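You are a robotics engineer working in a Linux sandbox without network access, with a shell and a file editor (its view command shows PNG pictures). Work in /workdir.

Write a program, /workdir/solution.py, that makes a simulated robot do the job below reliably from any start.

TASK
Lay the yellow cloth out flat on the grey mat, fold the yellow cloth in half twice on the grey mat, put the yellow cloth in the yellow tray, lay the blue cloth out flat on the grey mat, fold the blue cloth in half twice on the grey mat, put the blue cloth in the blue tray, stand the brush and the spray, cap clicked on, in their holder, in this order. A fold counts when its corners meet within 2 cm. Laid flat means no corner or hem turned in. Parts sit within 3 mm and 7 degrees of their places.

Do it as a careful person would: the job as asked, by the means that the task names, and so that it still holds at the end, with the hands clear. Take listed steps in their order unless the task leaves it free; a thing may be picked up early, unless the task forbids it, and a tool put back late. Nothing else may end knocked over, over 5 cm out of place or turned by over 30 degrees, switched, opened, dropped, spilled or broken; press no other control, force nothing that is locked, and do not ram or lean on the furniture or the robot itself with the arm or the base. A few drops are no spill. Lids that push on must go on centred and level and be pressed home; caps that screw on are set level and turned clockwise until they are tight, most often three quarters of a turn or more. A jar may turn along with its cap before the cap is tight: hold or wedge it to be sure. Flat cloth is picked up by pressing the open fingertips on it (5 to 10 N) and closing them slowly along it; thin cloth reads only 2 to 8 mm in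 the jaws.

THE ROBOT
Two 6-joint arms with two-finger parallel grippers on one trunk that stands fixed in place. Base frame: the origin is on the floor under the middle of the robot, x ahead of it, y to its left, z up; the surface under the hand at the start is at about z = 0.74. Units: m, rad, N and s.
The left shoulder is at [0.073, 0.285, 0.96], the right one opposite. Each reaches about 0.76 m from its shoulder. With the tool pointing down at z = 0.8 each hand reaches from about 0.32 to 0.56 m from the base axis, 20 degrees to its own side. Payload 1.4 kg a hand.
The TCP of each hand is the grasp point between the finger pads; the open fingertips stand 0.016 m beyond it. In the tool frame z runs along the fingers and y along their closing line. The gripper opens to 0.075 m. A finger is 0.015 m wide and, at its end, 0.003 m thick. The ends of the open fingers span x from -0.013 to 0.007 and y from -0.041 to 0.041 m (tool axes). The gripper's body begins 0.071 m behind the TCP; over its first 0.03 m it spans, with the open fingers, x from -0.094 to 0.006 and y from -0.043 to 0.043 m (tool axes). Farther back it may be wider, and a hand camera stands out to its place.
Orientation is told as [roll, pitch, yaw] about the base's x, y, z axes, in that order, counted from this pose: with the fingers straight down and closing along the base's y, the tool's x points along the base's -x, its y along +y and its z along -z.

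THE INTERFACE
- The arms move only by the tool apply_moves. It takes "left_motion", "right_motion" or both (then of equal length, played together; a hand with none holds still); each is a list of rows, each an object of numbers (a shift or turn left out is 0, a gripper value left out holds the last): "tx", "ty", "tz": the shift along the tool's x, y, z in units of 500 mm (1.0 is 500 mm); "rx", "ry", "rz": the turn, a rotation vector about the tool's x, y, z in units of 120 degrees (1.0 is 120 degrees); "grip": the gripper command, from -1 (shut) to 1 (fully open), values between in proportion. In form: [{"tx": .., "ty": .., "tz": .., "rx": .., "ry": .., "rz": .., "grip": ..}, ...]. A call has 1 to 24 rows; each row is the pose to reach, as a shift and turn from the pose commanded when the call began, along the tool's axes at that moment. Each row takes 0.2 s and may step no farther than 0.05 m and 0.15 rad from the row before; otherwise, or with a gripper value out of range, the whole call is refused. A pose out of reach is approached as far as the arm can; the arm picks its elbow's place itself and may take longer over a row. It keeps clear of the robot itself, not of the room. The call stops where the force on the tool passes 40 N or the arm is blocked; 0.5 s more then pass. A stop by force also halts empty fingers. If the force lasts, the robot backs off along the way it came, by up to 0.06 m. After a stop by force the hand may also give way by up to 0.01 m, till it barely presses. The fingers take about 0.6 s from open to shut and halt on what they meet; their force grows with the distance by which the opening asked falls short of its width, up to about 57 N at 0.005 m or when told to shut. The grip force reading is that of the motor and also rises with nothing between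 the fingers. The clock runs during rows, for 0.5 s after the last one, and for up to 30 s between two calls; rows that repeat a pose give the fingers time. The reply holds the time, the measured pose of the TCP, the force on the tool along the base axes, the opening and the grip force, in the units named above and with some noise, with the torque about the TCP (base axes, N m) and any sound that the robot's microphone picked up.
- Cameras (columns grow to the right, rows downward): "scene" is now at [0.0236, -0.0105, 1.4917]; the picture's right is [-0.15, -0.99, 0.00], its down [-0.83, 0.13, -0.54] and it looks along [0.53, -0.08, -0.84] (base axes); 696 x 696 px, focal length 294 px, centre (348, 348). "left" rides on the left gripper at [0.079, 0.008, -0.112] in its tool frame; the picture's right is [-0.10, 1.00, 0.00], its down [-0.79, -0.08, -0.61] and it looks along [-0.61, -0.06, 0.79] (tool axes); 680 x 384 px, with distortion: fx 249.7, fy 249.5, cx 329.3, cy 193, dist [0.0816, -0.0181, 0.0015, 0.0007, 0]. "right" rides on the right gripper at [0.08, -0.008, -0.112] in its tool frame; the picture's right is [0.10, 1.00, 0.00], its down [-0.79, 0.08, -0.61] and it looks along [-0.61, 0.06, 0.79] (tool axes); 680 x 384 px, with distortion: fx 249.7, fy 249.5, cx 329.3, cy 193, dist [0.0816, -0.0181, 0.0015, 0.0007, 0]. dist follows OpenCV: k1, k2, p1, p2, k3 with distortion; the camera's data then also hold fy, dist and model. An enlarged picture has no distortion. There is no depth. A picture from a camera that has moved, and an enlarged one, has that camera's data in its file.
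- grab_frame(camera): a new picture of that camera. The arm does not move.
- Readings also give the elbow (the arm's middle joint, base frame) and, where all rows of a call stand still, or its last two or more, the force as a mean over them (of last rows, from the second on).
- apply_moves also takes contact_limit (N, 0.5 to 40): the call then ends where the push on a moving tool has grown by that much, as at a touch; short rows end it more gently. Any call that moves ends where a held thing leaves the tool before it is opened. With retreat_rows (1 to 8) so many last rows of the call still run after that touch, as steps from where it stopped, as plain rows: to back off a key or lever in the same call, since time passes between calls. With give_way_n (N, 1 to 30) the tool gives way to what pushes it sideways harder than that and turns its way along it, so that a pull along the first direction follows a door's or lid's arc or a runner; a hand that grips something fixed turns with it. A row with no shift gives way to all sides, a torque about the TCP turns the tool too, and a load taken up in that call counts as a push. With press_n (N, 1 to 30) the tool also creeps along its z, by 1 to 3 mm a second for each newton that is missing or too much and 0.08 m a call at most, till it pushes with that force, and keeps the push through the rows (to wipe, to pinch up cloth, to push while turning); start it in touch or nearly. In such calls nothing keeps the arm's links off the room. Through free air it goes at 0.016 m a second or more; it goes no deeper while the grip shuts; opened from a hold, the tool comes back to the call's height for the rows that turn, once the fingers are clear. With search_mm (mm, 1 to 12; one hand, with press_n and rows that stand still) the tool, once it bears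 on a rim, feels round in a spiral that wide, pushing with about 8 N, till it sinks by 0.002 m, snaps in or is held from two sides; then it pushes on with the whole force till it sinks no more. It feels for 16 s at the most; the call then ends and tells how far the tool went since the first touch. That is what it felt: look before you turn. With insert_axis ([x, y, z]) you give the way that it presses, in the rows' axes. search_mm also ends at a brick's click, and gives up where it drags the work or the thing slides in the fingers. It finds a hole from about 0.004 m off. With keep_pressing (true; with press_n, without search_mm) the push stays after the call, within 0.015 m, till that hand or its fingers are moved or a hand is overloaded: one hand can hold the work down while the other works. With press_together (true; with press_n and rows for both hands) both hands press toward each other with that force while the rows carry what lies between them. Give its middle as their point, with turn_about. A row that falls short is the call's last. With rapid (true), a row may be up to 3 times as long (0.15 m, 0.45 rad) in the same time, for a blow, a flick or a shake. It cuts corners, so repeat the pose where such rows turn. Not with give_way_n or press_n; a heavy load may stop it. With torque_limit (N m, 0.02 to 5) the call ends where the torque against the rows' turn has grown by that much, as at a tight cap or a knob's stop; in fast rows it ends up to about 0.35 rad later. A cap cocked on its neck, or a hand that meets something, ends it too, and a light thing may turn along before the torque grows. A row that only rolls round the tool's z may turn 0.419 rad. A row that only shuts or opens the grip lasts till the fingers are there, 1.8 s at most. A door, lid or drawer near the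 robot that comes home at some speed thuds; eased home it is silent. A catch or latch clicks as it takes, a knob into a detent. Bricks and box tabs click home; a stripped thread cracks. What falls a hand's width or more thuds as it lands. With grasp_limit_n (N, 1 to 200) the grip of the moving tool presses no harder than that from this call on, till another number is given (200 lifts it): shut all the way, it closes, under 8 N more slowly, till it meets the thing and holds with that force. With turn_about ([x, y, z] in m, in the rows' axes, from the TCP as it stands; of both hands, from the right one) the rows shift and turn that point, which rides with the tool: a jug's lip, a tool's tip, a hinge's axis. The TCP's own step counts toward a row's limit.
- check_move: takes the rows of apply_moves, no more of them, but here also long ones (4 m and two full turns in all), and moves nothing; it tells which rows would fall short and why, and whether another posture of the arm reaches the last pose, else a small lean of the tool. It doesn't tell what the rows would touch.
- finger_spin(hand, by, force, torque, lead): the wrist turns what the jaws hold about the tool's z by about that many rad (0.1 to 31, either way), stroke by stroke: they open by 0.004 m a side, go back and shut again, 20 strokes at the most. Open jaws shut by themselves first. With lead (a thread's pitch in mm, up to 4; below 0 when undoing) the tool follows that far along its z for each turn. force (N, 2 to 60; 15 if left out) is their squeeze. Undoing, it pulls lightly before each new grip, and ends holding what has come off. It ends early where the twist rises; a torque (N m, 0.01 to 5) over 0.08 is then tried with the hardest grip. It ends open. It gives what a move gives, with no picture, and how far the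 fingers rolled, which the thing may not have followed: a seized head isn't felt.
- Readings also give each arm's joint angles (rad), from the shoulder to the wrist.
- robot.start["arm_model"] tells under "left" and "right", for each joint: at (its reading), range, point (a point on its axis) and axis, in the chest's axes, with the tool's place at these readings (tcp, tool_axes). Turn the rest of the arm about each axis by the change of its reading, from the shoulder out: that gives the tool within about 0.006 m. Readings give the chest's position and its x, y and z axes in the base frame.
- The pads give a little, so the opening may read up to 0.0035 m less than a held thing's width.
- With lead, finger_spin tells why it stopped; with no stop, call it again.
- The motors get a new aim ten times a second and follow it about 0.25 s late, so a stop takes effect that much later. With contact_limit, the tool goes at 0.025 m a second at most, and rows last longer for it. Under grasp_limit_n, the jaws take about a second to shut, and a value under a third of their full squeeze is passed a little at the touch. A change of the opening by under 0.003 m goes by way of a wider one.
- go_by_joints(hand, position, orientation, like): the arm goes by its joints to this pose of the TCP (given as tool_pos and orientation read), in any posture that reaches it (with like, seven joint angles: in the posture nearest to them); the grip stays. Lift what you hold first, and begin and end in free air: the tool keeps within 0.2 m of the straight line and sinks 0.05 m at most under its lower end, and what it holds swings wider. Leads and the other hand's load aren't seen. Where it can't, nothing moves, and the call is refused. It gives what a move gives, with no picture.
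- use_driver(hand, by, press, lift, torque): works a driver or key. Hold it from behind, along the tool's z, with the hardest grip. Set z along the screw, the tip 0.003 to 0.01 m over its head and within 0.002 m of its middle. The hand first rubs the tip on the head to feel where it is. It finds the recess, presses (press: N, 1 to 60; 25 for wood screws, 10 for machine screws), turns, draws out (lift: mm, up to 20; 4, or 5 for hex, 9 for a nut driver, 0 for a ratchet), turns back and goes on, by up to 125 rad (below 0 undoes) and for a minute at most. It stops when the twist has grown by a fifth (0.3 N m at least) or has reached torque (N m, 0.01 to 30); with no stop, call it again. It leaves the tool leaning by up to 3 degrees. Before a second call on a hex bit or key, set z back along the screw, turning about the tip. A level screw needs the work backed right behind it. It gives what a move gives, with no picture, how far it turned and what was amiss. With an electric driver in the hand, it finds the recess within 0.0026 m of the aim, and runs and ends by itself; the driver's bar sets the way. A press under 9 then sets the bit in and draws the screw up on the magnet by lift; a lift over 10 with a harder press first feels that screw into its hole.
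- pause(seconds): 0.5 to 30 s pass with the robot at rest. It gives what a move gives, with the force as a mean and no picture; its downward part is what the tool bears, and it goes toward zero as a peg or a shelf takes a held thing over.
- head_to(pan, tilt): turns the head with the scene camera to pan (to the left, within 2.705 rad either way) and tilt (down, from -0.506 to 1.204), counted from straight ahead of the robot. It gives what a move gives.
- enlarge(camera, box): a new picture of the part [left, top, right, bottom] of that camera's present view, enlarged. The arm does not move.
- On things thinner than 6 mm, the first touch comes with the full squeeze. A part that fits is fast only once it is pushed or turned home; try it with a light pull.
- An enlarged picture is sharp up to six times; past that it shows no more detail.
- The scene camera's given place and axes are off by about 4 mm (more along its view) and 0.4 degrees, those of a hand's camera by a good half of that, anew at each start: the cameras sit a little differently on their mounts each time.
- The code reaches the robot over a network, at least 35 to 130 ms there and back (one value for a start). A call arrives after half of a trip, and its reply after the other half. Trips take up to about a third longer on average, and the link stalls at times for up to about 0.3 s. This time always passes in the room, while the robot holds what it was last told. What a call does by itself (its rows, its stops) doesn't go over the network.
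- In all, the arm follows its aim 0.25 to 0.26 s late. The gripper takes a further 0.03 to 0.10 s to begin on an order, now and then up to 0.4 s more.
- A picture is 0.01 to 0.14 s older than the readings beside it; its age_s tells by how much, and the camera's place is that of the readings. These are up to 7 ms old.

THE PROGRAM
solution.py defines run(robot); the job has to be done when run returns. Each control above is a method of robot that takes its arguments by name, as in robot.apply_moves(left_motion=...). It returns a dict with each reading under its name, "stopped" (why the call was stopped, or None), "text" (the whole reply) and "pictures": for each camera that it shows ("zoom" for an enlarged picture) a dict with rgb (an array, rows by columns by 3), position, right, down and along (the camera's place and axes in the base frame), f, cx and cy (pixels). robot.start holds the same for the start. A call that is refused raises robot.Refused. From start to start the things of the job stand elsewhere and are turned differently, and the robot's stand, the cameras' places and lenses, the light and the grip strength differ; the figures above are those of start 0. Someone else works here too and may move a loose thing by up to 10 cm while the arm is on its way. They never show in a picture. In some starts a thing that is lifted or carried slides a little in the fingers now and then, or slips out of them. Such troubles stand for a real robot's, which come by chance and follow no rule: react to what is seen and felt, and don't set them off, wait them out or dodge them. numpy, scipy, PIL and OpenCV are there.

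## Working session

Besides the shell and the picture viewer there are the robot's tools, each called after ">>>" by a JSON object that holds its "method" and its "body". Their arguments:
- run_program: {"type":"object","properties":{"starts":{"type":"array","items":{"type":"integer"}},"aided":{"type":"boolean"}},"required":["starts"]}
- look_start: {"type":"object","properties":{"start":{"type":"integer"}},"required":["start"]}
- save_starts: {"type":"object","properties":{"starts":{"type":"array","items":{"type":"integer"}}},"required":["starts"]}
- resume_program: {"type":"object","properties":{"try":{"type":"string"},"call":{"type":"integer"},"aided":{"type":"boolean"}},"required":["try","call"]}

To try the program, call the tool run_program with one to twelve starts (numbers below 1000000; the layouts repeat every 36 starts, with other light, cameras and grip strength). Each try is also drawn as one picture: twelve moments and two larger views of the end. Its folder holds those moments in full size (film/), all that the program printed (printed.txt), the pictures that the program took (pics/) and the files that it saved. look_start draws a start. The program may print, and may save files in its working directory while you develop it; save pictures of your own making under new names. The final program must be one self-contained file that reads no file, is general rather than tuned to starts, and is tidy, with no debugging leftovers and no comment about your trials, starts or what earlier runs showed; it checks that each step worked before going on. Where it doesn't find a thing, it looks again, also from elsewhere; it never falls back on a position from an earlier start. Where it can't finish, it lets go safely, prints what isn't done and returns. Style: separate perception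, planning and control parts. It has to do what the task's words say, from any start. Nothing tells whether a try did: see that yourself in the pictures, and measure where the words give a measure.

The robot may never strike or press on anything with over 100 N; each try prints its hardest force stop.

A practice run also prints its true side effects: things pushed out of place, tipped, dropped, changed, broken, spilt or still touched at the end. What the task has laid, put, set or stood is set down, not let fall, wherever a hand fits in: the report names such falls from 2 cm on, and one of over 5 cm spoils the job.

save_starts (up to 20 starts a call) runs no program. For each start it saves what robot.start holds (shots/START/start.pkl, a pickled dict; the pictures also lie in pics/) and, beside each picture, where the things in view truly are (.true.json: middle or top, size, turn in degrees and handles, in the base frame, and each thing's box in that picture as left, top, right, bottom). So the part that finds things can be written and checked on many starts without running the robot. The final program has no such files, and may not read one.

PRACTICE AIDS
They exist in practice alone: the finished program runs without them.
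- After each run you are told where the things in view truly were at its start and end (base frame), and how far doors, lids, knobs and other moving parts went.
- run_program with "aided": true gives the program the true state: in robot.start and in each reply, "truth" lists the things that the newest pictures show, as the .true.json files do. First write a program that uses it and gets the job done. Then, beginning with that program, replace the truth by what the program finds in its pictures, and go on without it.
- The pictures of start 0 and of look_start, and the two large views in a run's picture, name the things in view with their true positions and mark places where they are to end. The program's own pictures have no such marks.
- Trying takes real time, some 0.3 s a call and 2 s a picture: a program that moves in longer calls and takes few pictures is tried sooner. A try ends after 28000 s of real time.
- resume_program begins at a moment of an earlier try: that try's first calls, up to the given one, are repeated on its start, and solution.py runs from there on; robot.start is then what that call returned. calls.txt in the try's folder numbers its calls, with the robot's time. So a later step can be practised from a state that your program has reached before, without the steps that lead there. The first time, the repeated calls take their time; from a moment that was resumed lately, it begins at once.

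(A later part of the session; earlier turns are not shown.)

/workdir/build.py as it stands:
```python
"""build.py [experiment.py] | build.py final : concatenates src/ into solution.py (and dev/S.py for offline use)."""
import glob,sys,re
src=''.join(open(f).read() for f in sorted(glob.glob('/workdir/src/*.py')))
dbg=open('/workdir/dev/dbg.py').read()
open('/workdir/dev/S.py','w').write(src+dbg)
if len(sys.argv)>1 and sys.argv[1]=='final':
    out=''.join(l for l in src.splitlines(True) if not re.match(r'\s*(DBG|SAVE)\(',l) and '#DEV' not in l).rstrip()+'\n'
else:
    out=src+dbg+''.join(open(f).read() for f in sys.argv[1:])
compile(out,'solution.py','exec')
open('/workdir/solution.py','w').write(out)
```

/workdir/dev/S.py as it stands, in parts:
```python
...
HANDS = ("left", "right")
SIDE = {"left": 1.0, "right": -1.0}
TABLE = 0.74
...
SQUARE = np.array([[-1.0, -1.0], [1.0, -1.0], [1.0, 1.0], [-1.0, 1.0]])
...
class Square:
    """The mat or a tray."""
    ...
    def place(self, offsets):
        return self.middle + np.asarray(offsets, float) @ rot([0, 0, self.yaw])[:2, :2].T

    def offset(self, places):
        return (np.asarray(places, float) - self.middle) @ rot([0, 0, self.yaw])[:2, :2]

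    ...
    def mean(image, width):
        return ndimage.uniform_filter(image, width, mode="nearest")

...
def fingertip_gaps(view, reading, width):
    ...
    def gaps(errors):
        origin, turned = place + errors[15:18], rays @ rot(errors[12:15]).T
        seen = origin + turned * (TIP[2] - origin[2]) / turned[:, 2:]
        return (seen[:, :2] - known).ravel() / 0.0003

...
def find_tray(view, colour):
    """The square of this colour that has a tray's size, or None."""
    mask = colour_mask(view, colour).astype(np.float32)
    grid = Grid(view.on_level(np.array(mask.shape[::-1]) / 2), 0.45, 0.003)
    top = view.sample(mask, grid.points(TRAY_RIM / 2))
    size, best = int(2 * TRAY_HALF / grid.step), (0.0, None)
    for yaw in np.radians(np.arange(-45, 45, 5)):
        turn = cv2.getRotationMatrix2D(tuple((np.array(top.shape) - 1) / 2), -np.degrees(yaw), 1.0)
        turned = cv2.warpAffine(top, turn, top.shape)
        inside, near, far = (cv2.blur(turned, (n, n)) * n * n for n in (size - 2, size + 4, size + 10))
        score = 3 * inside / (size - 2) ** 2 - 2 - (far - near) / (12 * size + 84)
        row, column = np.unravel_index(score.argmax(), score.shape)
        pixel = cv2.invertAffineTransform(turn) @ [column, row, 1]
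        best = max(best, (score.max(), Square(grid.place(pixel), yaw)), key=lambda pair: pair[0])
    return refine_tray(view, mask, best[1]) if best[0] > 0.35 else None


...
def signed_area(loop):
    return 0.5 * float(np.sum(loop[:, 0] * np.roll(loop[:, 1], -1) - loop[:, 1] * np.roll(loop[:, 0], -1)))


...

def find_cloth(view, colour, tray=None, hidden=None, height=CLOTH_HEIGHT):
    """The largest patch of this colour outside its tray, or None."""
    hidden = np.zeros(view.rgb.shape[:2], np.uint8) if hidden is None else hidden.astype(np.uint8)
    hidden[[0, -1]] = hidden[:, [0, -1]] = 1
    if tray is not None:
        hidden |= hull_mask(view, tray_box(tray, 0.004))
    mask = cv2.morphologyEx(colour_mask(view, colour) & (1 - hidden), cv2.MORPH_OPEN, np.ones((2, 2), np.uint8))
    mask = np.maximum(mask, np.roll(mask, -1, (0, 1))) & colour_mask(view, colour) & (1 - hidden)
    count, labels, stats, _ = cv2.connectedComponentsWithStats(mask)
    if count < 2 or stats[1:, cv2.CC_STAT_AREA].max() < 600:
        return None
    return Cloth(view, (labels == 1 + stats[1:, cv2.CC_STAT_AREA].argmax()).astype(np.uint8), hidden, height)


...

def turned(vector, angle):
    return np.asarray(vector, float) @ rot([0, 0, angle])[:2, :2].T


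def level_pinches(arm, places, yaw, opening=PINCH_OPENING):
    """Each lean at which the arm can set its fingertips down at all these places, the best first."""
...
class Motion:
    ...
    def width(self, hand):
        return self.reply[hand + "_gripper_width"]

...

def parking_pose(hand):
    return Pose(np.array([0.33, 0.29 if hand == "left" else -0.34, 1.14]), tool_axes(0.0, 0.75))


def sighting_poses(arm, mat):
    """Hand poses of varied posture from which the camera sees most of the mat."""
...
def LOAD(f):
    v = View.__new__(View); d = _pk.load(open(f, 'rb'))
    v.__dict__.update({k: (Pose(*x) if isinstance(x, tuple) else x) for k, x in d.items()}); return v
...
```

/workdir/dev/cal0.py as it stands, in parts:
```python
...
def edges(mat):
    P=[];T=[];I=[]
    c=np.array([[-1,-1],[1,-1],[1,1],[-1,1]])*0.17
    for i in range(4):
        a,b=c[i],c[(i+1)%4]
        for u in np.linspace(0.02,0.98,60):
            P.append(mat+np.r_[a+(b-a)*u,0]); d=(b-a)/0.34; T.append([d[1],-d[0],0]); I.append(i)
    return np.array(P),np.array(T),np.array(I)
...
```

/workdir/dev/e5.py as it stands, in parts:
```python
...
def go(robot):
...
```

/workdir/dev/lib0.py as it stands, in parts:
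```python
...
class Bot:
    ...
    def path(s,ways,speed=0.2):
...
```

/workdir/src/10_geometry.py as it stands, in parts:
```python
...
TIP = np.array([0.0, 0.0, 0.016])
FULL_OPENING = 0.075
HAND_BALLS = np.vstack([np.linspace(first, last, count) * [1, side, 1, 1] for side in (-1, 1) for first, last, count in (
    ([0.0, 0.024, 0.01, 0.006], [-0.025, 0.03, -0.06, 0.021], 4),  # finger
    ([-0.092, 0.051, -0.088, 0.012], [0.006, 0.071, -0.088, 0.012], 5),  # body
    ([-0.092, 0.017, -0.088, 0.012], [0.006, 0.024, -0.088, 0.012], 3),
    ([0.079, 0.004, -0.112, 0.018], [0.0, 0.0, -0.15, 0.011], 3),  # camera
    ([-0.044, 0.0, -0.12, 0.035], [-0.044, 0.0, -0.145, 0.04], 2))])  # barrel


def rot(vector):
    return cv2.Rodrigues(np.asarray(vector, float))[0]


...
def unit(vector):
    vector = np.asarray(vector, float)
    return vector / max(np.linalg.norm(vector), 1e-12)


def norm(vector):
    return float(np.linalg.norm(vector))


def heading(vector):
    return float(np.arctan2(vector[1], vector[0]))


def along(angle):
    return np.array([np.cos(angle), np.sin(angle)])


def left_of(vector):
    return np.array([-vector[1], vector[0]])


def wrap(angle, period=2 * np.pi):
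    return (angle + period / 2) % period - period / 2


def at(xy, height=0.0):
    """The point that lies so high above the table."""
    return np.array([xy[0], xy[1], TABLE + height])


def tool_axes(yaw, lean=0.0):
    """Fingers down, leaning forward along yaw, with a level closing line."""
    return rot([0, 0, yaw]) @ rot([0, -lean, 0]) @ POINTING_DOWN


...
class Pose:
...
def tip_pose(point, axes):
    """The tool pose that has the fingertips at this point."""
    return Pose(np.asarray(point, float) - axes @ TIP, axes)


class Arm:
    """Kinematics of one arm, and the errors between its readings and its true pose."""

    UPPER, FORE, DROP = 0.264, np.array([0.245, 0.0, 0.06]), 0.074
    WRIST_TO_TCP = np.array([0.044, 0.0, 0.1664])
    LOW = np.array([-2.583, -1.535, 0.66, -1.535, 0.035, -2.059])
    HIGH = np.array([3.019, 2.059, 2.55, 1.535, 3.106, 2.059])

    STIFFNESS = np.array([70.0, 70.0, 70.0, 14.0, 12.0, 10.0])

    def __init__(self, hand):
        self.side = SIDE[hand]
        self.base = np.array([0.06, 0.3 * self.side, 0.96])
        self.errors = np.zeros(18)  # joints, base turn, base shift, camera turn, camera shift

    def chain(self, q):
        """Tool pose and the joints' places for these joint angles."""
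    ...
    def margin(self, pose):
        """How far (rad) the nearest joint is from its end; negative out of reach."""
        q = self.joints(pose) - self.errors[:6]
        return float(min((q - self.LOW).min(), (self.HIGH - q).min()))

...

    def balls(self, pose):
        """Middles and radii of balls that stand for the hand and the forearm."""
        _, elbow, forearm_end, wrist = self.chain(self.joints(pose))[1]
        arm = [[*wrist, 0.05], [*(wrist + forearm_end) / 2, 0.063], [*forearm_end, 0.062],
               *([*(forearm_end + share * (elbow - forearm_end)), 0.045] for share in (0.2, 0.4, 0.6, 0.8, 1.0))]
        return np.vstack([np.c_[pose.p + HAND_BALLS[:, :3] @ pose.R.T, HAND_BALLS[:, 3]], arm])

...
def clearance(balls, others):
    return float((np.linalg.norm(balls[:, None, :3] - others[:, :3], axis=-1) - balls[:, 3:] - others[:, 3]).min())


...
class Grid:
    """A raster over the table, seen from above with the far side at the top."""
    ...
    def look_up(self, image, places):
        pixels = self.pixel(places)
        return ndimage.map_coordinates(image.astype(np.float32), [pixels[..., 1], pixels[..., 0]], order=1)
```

View /tmp/m.png

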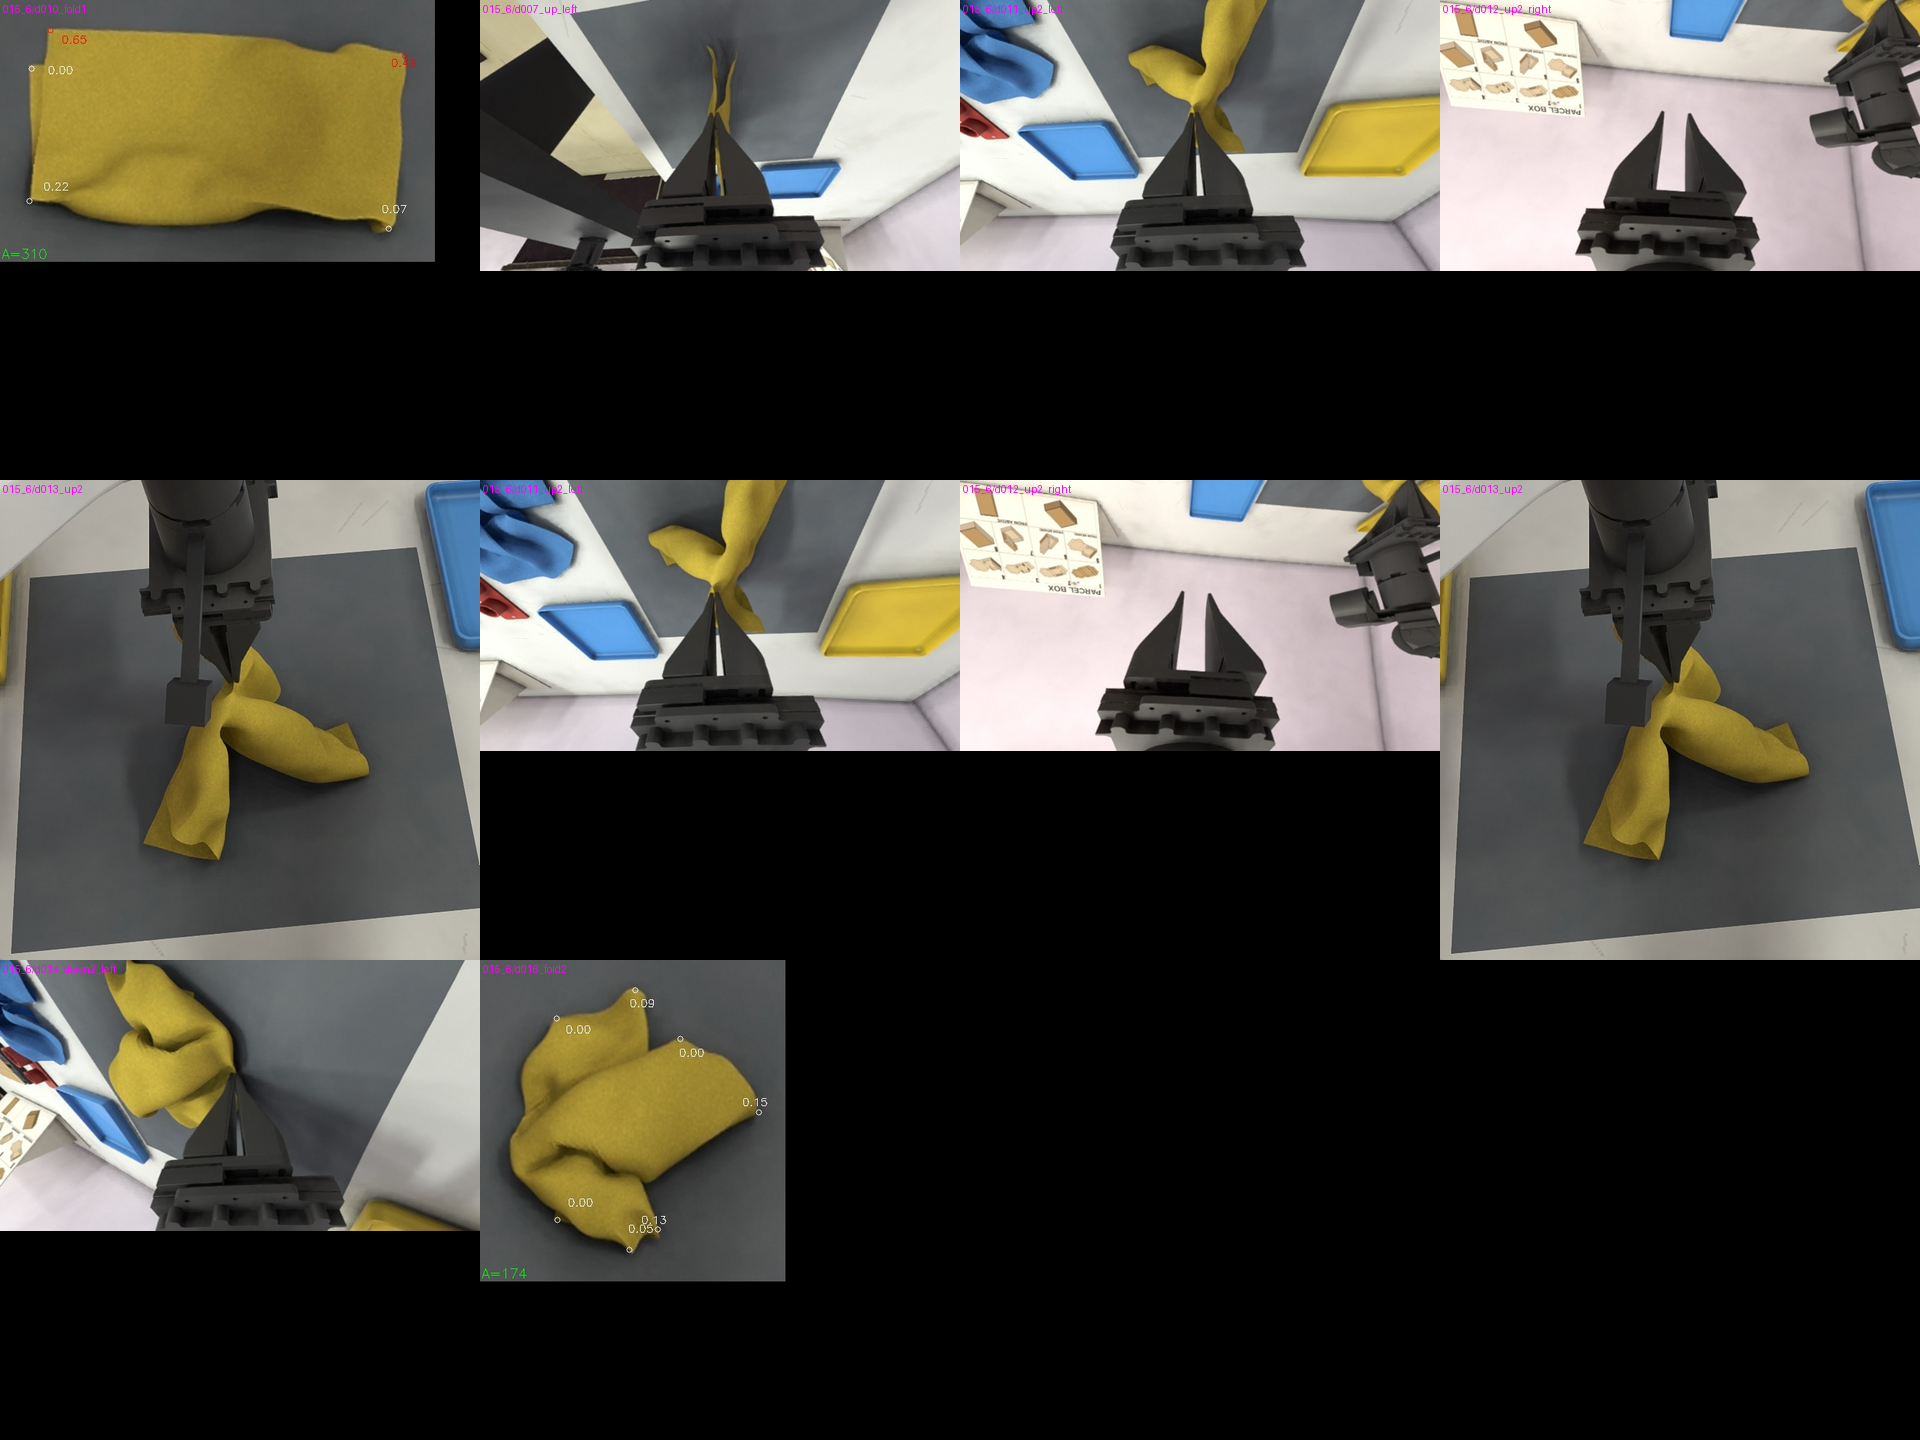

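```bash
cd /workdir
python3 - <<'E'
import re
p='/workdir/src/10_geometry.py'; s=open(p).read()
s=s.replace('''HAND_BALLS = np.vstack([np.linspace(first, last, count) * [1, side, 1, 1] for side in (-1, 1) for first, last, count in (
    ([0.0, 0.024, 0.01, 0.006], [-0.025, 0.03, -0.06, 0.021], 4),  # finger
    ([-0.092, 0.051, -0.088, 0.012], [0.006, 0.071, -0.088, 0.012], 5),  # body
    ([-0.092, 0.017, -0.088, 0.012], [0.006, 0.024, -0.088, 0.012], 3),
    ([0.079, 0.004, -0.112, 0.018], [0.0, 0.0, -0.15, 0.011], 3),  # camera
    ([-0.044, 0.0, -0.12, 0.035], [-0.044, 0.0, -0.145, 0.04], 2))])  # barrel
''','''

def mirrored_balls(*rows):
    """Rows of balls (x, y, z, radius in the tool's axes) from a first to a last, on both sides of the hand."""
    return np.vstack([np.linspace(*row) * [1, side, 1, 1] for side in (-1, 1) for row in rows])


FINGER_BALLS = mirrored_balls(([0.0, 0.004, 0.01, 0.006], [-0.025, 0.012, -0.06, 0.021], 5))
HAND_BALLS = mirrored_balls(
    ([-0.092, 0.051, -0.088, 0.012], [0.006, 0.071, -0.088, 0.012], 5),  # body
    ([-0.092, 0.017, -0.088, 0.012], [0.006, 0.024, -0.088, 0.012], 3),
    ([0.079, 0.004, -0.112, 0.018], [0.0, 0.0, -0.15, 0.011], 4),  # camera
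    ([-0.044, 0.0, -0.12, 0.035], [-0.044, 0.0, -0.145, 0.04], 2))  # barrel
''')
s=s.replace("HIGH = np.array([3.019, 2.059, 2.55,","HIGH = np.array([3.019, 2.059, 2.95,")
s=s.replace('''    def balls(self, pose):
        """Middles and radii of balls that stand for the hand and the forearm."""''','''    def balls(self, pose, opening=0.04):
        """Middles and radii of balls that stand for the fingers, the hand and the forearm."""''')
s=s.replace('''        return np.vstack([np.c_[pose.p + HAND_BALLS[:, :3] @ pose.R.T, HAND_BALLS[:, 3]], arm])''','''        hand = np.vstack([FINGER_BALLS + np.sign(FINGER_BALLS) * [0, opening / 2, 0, 0], HAND_BALLS])
        return np.vstack([np.c_[pose.p + hand[:, :3] @ pose.R.T, hand[:, 3]], arm])''')
s=s.replace('''def at(xy, height=0.0):''','''def turned(vector, angle):
    return np.asarray(vector, float) @ rot([0, 0, angle])[:2, :2].T


def at(xy, height=0.0):''')
open(p,'w').write(s)
p='/workdir/src/20_calib.py'; s=open(p).read()
s=s.replace("return self.middle + np.asarray(offsets, float) @ rot([0, 0, self.yaw])[:2, :2].T","return self.middle + turned(offsets, self.yaw)")
s=s.replace("return (np.asarray(places, float) - self.middle) @ rot([0, 0, self.yaw])[:2, :2]","return turned(np.asarray(places, float) - self.middle, -self.yaw)")
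s=s.replace("origin, turned = place + errors[15:18], rays @ rot(errors[12:15]).T\n        seen = origin + turned * (TIP[2] - origin[2]) / turned[:, 2:]","origin, true_rays = place + errors[15:18], rays @ rot(errors[12:15]).T\n        seen = origin + true_rays * (TIP[2] - origin[2]) / true_rays[:, 2:]")
open(p,'w').write(s)
p='/workdir/src/30_cloth.py'; s=open(p).read()
s=s.replace("turned = cv2.warpAffine(top, turn, top.shape)","upright = cv2.warpAffine(top, turn, top.shape)").replace("cv2.blur(turned,","cv2.blur(upright,")
s=s.replace('''def find_cloth(''','''class Quad:
    """Four straight hems fitted to a cloth's outline, counterclockwise."""

    def __init__(self, cloth):
        outline = cloth.outline
        corners = cv2.boxPoints(cv2.minAreaRect(outline.astype(np.float32))).astype(float)
        corners = corners if signed_area(corners) > 0 else corners[::-1]
        for _ in range(3):
            shares, insets = self._measure(corners, outline)
            lines = []
            for k, start in enumerate(corners):
                mine = (abs(insets).argmin(0) == k) & (abs(shares[k] - 0.5) < 0.4)
                points = outline[mine] if mine.sum() > 10 else np.array([start, corners[(k + 1) % 4]])
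                line = cv2.fitLine((1000 * points).astype(np.float32), cv2.DIST_HUBER, 0, 0.01, 0.01).ravel()
                lines.append([*left_of(line[:2]), left_of(line[:2]) @ line[2:] / 1000])
            pairs = np.stack([np.roll(lines, 1, 0), lines], 1)
            if abs(np.linalg.det(pairs[..., :2])).min() < 0.5:
                break
            corners = np.linalg.solve(pairs[..., :2], pairs[..., 2:])[..., 0]
        shares, insets = self._measure(corners, outline)
        self.corners, self.middle = corners, corners.mean(0)
        self.lengths = np.linalg.norm(np.roll(corners, -1, 0) - corners, axis=1)
        self.midpoints = (np.roll(corners, -1, 0) + corners) / 2
        self.corner_gaps = np.maximum(np.linalg.norm(outline[:, None] - corners, axis=-1).min(0), 0.0)
        self.hem_gaps = np.array([np.max(abs(insets[k]), initial=0.0,
                                         where=(abs(insets).argmin(0) == k) & (abs(shares[k] - 0.5) < 0.4))
                                  for k in range(4)])

    @staticmethod
    def _measure(corners, points):
        """For each hem and point: how far along the hem it lies, as a share, and how far inside."""
        hems = np.roll(corners, -1, 0) - corners
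        offsets = points - corners[:, None]
        lengths = np.linalg.norm(hems, axis=1, keepdims=True) + 1e-9
        return ((offsets * hems[:, None]).sum(-1) / lengths ** 2,
                (offsets * (hems[:, ::-1] * [-1, 1])[:, None]).sum(-1) / lengths)

    def inward(self, k):
        return unit(unit(self.corners[k - 1] - self.corners[k]) + unit(self.corners[(k + 1) % 4] - self.corners[k]))


def find_cloth(''')
open(p,'w').write(s)
E
cat > src/40_plan.py <<'E'
# ----------------------------------------------------------------------------
# Planning: the room, and hand poses in it
# ----------------------------------------------------------------------------

JOINT_MARGIN, ARM_GAP, ROOM_GAP = 0.12, 0.014, 0.012
MOST_LEAN = 0.7
PINCH_OPENING = 0.04


class Room:
    """Both arms and what they must keep clear of."""

    PLATE = np.array([0.203, 0.447, 0.008])  # the plate under the arms: front edge, half width, half thickness
    PLATE_HEIGHT, ARM_FOOT = 0.88, 0.07
    LEFT_LIMIT = 0.475  # of the work space, from the mat's middle

    def __init__(self, arms, mat):
        self.arms, self.mat = arms, mat
        self.things = {}

    def gap(self, hand, pose, opening=PINCH_OPENING, ignore=()):
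        """The least room between this arm and anything but the other arm."""
        arm = self.arms[hand]
        balls = arm.balls(pose, opening)
        x, y, z, radius = balls.T
        beyond = np.maximum(np.c_[x, abs(y), abs(z - self.PLATE_HEIGHT)] - self.PLATE, 0)
        foot = np.hypot(np.hypot(x - arm.base[0], y - arm.base[1]), np.maximum(z - 1.0, 0)) - self.ARM_FOOT
        gaps = [(np.linalg.norm(beyond, axis=1) - radius).min(), (foot - radius).min(),
                (self.mat.middle[1] + self.LEFT_LIMIT - y - radius).min(),
                (z - radius - TABLE)[len(FINGER_BALLS):].min()]
        return min(gaps + [clearance(balls, thing) for name, thing in self.things.items() if name not in ignore])

    def allows(self, hand, *poses, **options):
        return all(self.arms[hand].margin(pose) > JOINT_MARGIN and self.gap(hand, pose, **options) > ROOM_GAP
                   for pose in poses)

    def apart(self, poses, least=ARM_GAP):
        return len(poses) < 2 or clearance(*(self.arms[hand].balls(poses[hand]) for hand in HANDS)) > least

    def swing_is_free(self, starts, ends):
        """Whether the arms can turn their joints evenly from these poses to those."""
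        joints = {hand: np.linspace(self.arms[hand].joints(starts[hand]), self.arms[hand].joints(ends[hand]), 14)
                  for hand in ends}
        for k in range(12, 0, -1):
            poses = {hand: self.arms[hand].chain(joints[hand][k])[0] for hand in ends}
            if not self.apart(poses, 0.01) or any(self.gap(hand, pose) < 0.006 for hand, pose in poses.items()):
                return False
        return True

    def way_in(self, poses):
        """Poses to pass between the parking places and these, or None."""
        parked = {hand: parking_pose(hand) for hand in poses}
        if self.swing_is_free(parked, poses):
            return []
        for rise, aside, ahead in itertools.product((0.07, 0.14, 0.2), (0.0, 0.05), (0.0, 0.05)):
            via = {hand: self.raised(hand, pose, [ahead, SIDE[hand] * aside, rise]) for hand, pose in poses.items()}
            if all(via.values()) and self.swing_is_free(via, poses) and self.swing_is_free(parked, via):
                return [via]
        return None

    def raised(self, hand, pose, shift):
        """The fingertips shifted so, with the hand tilted outward as far as the arm needs; or None."""
        outward = unit(pose.p[:2] - self.arms[hand].base[:2])
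        poses = (tip_pose(pose.tip + shift, tilted(tilt * outward) @ pose.R) for tilt in np.arange(0, 0.9, 0.05))
        return next((pose for pose in poses if self.allows(hand, pose)), None)


def parking_pose(hand):
    return Pose(np.array([0.33, 0.29 if hand == "left" else -0.34, 1.14]), tool_axes(0.0, 0.75))


def tilted(tilt):
    """The turn that makes downward fingers point toward tilt, by the angle that is its length."""
    return rot(np.r_[-left_of(tilt), 0.0])


@dataclass
class Pinch:
    """Where and how a hand sets its open fingertips on the table."""
    place: np.ndarray
    yaw: float
    lean: float
    opening: float = PINCH_OPENING
    anchor: float = 0.0  # 1 or -1: the finger on that side of the tool's y stays put as the jaws close
    roll: float = 0.0  # lifts the finger on the tool's +y side

    def pose(self, height=0.0, width=None):
        """The hand's pose, so high above the table, when the jaws have closed to this width."""
        closed = 0.0 if width is None else self.opening - width
        place = self.place + self.anchor * closed / 2 * left_of(along(self.yaw))
        axes = rot(np.r_[self.roll * along(self.yaw), 0.0]) @ tool_axes(self.yaw, self.lean)
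        return tip_pose(at(place, height + 0.005 * abs(np.sin(self.lean))), axes)


@dataclass
class Hold:
    """Where a hand holds cloth in the air; tilt is the level direction of its fingers, times the angle."""
    point: np.ndarray
    yaw: float
    tilt: np.ndarray

    def pose(self):
        return tip_pose(self.point, tilted(self.tilt) @ tool_axes(self.yaw))


def azimuth(room, hand, place):
    return heading(place[:2] - room.arms[hand].base[:2])


def own_turn(room, hand, place, yaw):
    """The same direction, counted within half a turn of the arm's own."""
    return azimuth(room, hand, place) + wrap(yaw - azimuth(room, hand, place))


def reachable_hold(room, hand, point, yaw, tilt=(0.0, 0.0)):
    """The hold nearest to the wished one that the arm can take, or None."""
    bearing = azimuth(room, hand, point)
    yaw = float(np.clip(yaw, bearing - 1.8, bearing + 1.8))
    for more in sorted(np.arange(-0.6, 1.3, 0.1), key=abs):
        hold = Hold(point, yaw, np.asarray(tilt) + more * along(bearing))
        if room.allows(hand, hold.pose()):
            return hold
    return None


def pair_of_holds(room, points, yaws, least_spread=0.1):
    """Holds for both hands, tilted away from each other as far as it takes, or None."""
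    across = unit(points["left"][:2] - points["right"][:2])
    for spread in np.arange(least_spread, 0.95, 0.1):
        holds = {hand: reachable_hold(room, hand, points[hand], yaws[hand], -SIDE[hand] * spread * across)
                 for hand in HANDS}
        if all(holds.values()) and room.apart({hand: hold.pose() for hand, hold in holds.items()}):
            return holds
    return None


def leaning_pinches(room, hand, places, yaw, **options):
    """For each lean at which the hand can set its fingertips down at all these places, those pinches; best first."""
    leans = sorted(np.arange(-0.4, MOST_LEAN + 0.01, 0.1), key=lambda lean: abs(lean - 0.12))
    rows = ([Pinch(place, own_turn(room, hand, places[0], yaw), lean, **options) for place in places] for lean in leans)
    return [row for row in rows if room.allows(hand, *(pinch.pose() for pinch in row), row[-1].pose(0.04))]


def pinch_place(cloth, target, yaw, opening=PINCH_OPENING, inset=0.002):
    """The place nearest to the target at which both fingertips stand on the cloth, or None."""
    places = Grid(target, 0.05, 0.002).points()[..., :2].reshape(-1, 2)
    feet = turned(SQUARE * [0.005, opening / 2 + 0.002], yaw)
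    places = places[cloth.grid.look_up(cloth.depth, places[:, None] + feet).min(1) >= inset]
    return places[np.linalg.norm(places - target, axis=1).argmin()] if len(places) else None


def pinch_options(room, hand, cloth, target, yaws, yaw_cost, opening=PINCH_OPENING):
    """The pinches near a point of the cloth that the hand can take, each with its cost, the cheapest first."""
    options = []
    for yaw in yaws:
        place = pinch_place(cloth, target, yaw, opening)
        for pinch, in [] if place is None else leaning_pinches(room, hand, [place], yaw, opening=opening):
            options.append((yaw_cost(pinch.yaw) + 2 * (pinch.lean - 0.1) ** 2 + 20 * norm(place - target), pinch))
    return sorted(options, key=lambda option: option[0])


def pair_of_pinches(room, options, most=40):
    """The cheapest pair among both hands' options that the arms can get to, and its cost; or None."""
    balls = {hand: [room.arms[hand].balls(pinch.pose()) for _, pinch in options[hand][:most]] for hand in HANDS}
    pairs = sorted(itertools.product(*(range(len(balls[hand])) for hand in HANDS)),
                   key=lambda pair: options["left"][pair[0]][0] + options["right"][pair[1]][0])
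    apart = ((left, right) for left, right in pairs if clearance(balls["left"][left], balls["right"][right]) > ARM_GAP)
    for left, right in itertools.islice(apart, 6):
        chosen = {"left": options["left"][left], "right": options["right"][right]}
        if room.way_in({hand: pinch.pose(0.04) for hand, (_, pinch) in chosen.items()}) is not None:
            return sum(cost for cost, _ in chosen.values()), {hand: pinch for hand, (_, pinch) in chosen.items()}
    return None


E
python3 - <<'E'
p='/workdir/src/60_setup.py'; s=open(p).read()
s=s.replace('''def parking_pose(hand):
    return Pose(np.array([0.33, 0.29 if hand == "left" else -0.34, 1.14]), tool_axes(0.0, 0.75))


''','')
open(p,'w').write(s)
E
cat > src/45_clothplan.py <<'E'
# ----------------------------------------------------------------------------
# Planning: spreading, folding and stowing a cloth
# ----------------------------------------------------------------------------

CLOTH_SIDE = 0.25


@dataclass
class Carry:
    """A pinch by one or both hands, the way they then go, and how they let go."""
    pinches: dict
    way: list  # poses per hand, step by step
    onward: np.ndarray  # the direction in which the cloth is laid down
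    spread: dict = None  # per hand, the pinch that is undone to draw the pleat out


def spreading(room, hand, inner, yaw, onward):
    """Ways to open the jaws on the table while the inner finger stays at this place."""
    anchor = -np.sign(left_of(along(yaw)) @ onward)
    end = inner - anchor * PINCH_OPENING / 2 * left_of(along(yaw))
    return [row[-1] for row in leaning_pinches(room, hand, [inner - 0.02 * onward, end], yaw, anchor=anchor)
            if abs(row[-1].yaw - yaw) < 1e-6]


def pair_way(room, stations, yaws):
    """Both hands' poses along stations of (middle, height, gap, turn), or None."""
    way = []
    for middle, height, gap, turn in stations:
        points = {hand: at(middle + SIDE[hand] * gap / 2 * along(np.pi / 2 + turn), height) for hand in HANDS}
        holds = pair_of_holds(room, points, {hand: yaws[hand] + turn for hand in HANDS})
        if holds is None:
            return None
        way.append({hand: hold.pose() for hand, hold in holds.items()})
    return way


def rising(start, end, count=3):
    """Stations from one to the other that gain their height early."""
    return [tuple(a + (min(1.0, 1.5 * share) if k == 1 else share) * (b - a) for k, (a, b) in enumerate(zip(start, end)))
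            for share in np.linspace(0, 1, count + 1)]


def laying(length):
    """How far short of its end, and how high, a hand goes that lays down cloth hanging so long."""
    return [(length + 0.045, length + 0.03), (length + 0.015, length - 0.005), (length / 2 + 0.015, length / 2),
            (0.025, 0.02), (0.0, 0.004)]


def station_of(pinches, height):
    across = pinches["left"].place - pinches["right"].place
    return (pinches["left"].place + pinches["right"].place) / 2, height, norm(across), wrap(heading(across) - np.pi / 2)


def plan_hang(room, cloth, first, second, targets, length=CLOTH_SIDE):
    """Lift the cloth by two corners that follow each other, and lay it down at one of the targets."""
    plans = []
    for way, corners in ((1.0, {"right": first, "left": second}), (-1.0, {"left": first, "right": second})):
        if abs(wrap(heading(corners["left"].place - corners["right"].place) - np.pi / 2)) > 1.7:
            continue
        hems = {hand: corner.edges[int(corner is first)] for hand, corner in corners.items()}
        zero = {hand: heading(hems[hand]) + SIDE[hand] * np.pi / 2 for hand in HANDS}
        options = {}
        for hand in HANDS:
            best = zero[hand] - way * SIDE[hand] * np.radians(50)
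            options[hand] = pinch_options(
                room, hand, cloth, corners[hand].place,
                [best + turn + half for turn in (-0.3, 0, 0.3) for half in (0, np.pi)],
                lambda yaw: 2 * wrap(yaw - best, np.pi) ** 2 + 3 * max(0, abs(wrap(yaw - zero[hand] + SIDE[hand] * 0.7)) - 1.7))
        pair = pair_of_pinches(room, options)
        if pair is None:
            continue
        cost, pinches = pair
        yaws = {hand: wrap(pinches[hand].yaw - zero[hand] + SIDE[hand] * 0.7) - SIDE[hand] * 0.7 for hand in HANDS}
        held = {}
        for hand, pinch in pinches.items():
            fingers = pinch.place + np.outer([-1, 1], left_of(along(pinch.yaw))) * pinch.opening / 2
            held[hand] = turned(max(fingers - corners[hand].place, key=norm), -zero[hand])
        gap = length + 0.004 - sum(abs(point[1]) for point in held.values())
        inset = np.mean([abs(point[0]) for point in held.values()])
        hang, onward = CLOTH_SIDE - inset, np.array([way, 0.0])
        for rank, target in enumerate(targets):
            end = target + onward * (CLOTH_SIDE / 2 - inset)
            spreads = [spreading(room, hand, end + [0, SIDE[hand] * gap / 2], yaws[hand], onward) for hand in HANDS]
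            spread = next(({"left": left, "right": right} for left, right in itertools.product(*spreads)
                           if room.apart({"left": left.pose(0, 0), "right": right.pose(0, 0)})), None)
            stations = [(end - onward * (short + 0.015), height, gap, 0.0) for short, height in laying(hang)[:-1]]
            start = station_of(pinches, 0.04)
            lifting = rising((*start[:2], min(start[2], gap), start[3]), stations[0])
            poses = spread and pair_way(room, lifting + stations[1:], yaws)
            if poses:
                plans.append((cost + 0.2 * rank + 0.3 * abs(start[3]), Carry(pinches, poses, onward, spread)))
                break
    return min(plans, key=lambda plan: plan[0], default=None)


def plan_drag(room, hand, cloth, corner, route, height):
    """Draw the cloth by a corner along a route, and lay that corner out at its end."""
    onward = unit(route[-1] - route[-2] if len(route) > 1 else route[0] - corner.place)
    turn = wrap(heading(onward) - heading(-corner.inward))
    best = heading(corner.inward) + np.pi / 2
    options = pinch_options(room, hand, cloth, corner.place,
                            [best + more + half for more in (-0.6, -0.3, 0, 0.3, 0.6) for half in (0, np.pi)],
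                            lambda yaw: 2 * wrap(yaw - best, np.pi) ** 2)
    for _, pinch in options[:12]:
        for share in (1.0, 0.7, 0.4):
            spreads = spreading(room, hand, route[-1], pinch.yaw + share * turn, onward)
            if not spreads:
                continue
            places = [pinch.place, *route[:-1], route[-1] - 0.06 * onward]
            holds = [reachable_hold(room, hand, at(place, z), pinch.yaw + k / (len(places) - 1) * share * turn)
                     for k, (place, z) in enumerate(zip(places, np.broadcast_to(height, len(places))))]
            if all(holds):
                way = [pinch.pose(0.03), *(hold.pose() for hold in holds)]
                return Carry({hand: pinch}, [{hand: pose} for pose in way], onward, {hand: spreads[0]})
    return None


def plan_fold(room, ends, length, target, onward, inset):
    """Pinch a cloth at both ends of its middle line, lift it double and lay it down with its middle at target."""
    plans, line = [], unit(ends[0] - ends[1])
    places = [ends[0] - inset * line, ends[1] + inset * line]
    for order in (places, places[::-1]):
        options = {hand: sorted(((2 * (pinch.lean - 0.1) ** 2 + 0.1 * abs(pinch.yaw - azimuth(room, hand, place)), pinch)
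                                 for yaw in (heading(line), heading(-line))
                                 for pinch, in leaning_pinches(room, hand, [place], yaw)), key=lambda option: option[0])
                   for hand, place in zip(HANDS, order)}
        pair = pair_of_pinches(room, options)
        if pair is None:
            continue
        cost, pinches = pair
        start = station_of(pinches, 0.03)
        gap, turn = start[2] + 0.003, start[3] + wrap(heading(onward) - start[3], np.pi)
        yaws = {hand: pinches[hand].yaw - start[3] for hand in HANDS}
        hang = length / 2 - PINCH_OPENING / 2
        end = target + onward * (hang - length / 4)
        stations = [(start[0], hang + 0.025, gap, start[3])] + [(end - onward * short, height, gap, turn) for short, height in laying(hang)]
        way = pair_way(room, stations, yaws)
        if way:
            plans.append((cost, Carry(pinches, [{hand: pinch.pose(0.03) for hand, pinch in pinches.items()}] + way, onward)))
    return min(plans, key=lambda plan: plan[0], default=(0, None))[1]

E
python3 build.py && cat > dev/t1.py <<'E'
import sys,time,glob; sys.path.insert(0,'/workdir/dev')
from S import *
for f in sorted(glob.glob('runs/016_start*/d*_{laid}.pk'.replace('{laid}','laid')))+sorted(glob.glob('runs/016_start*/d*_fold2.pk')):
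    cl=find_cloth(LOAD(f),'yellow'); q=Quad(cl); print(f[9:],round(cl.area*1e4),(q.lengths*1e3).round(),(q.corner_gaps*1e3).round(),(q.hem_gaps*1e3).round())
room=Room({h:Arm(h) for h in HANDS},Square(np.array([0.433,0.01]),0))
cl=find_cloth(LOAD('runs/016_start0/d001_dragged.pk'),'yellow'); k=sorted([c for c in cl.corners if c.quality>0.3],key=lambda c:c.index)
for i in range(4):
    t=time.time(); p=plan_hang(room,cl,k[i],k[(i+1)%4],[np.array([0.42,0])]); print(p and p[0],time.time()-t)
print([room.gap(h,parking_pose(h)) for h in HANDS])
E
python3 dev/t1.py
```

```text
start0/d003_laid.pk 580 [216. 246. 256. 253.] [10.  9.  9.  2.] [3. 7. 1. 4.]
start0/d005_laid.pk 616 [255. 248. 251. 246.] [ 7. 16.  5.  4.] [5. 4. 3. 1.]
start0/d007_laid.pk 628 [253. 255. 247. 252.] [16.  1.  5.  5.] [2. 2. 1. 3.]
start14/d003_laid.pk 272 [232. 189. 232. 189.] [ 37.   2.  31. 101.] [35. 22. 72. 72.]
start14/d005_laid.pk 380 [136. 237. 199. 219.] [ 4.  3. 13. 11.] [ 1.  7. 16. 16.]
start14/d007_laid.pk 585 [252. 250. 244. 232.] [ 9. 17.  2. 17.] [ 6.  8. 13.  6.]
start32/d003_laid.pk 632 [254. 253. 252. 250.] [ 2. 13.  9.  0.] [1. 4. 2. 2.]
start14/d011_fold2.pk 330 [258. 135. 251. 126.] [2. 9. 1. 0.] [7. 1. 2. 1.]
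start32/d007_fold2.pk 327 [258. 132. 254. 127.] [5. 9. 2. 6.] [3. 2. 8. 2.]
None 0.08537101745605469
None 0.12012195587158203
None 0.11638450622558594
1.365337377948582 0.2575812339782715
[np.float64(0.10458659398412433), np.float64(0.10468331350256806)]
```

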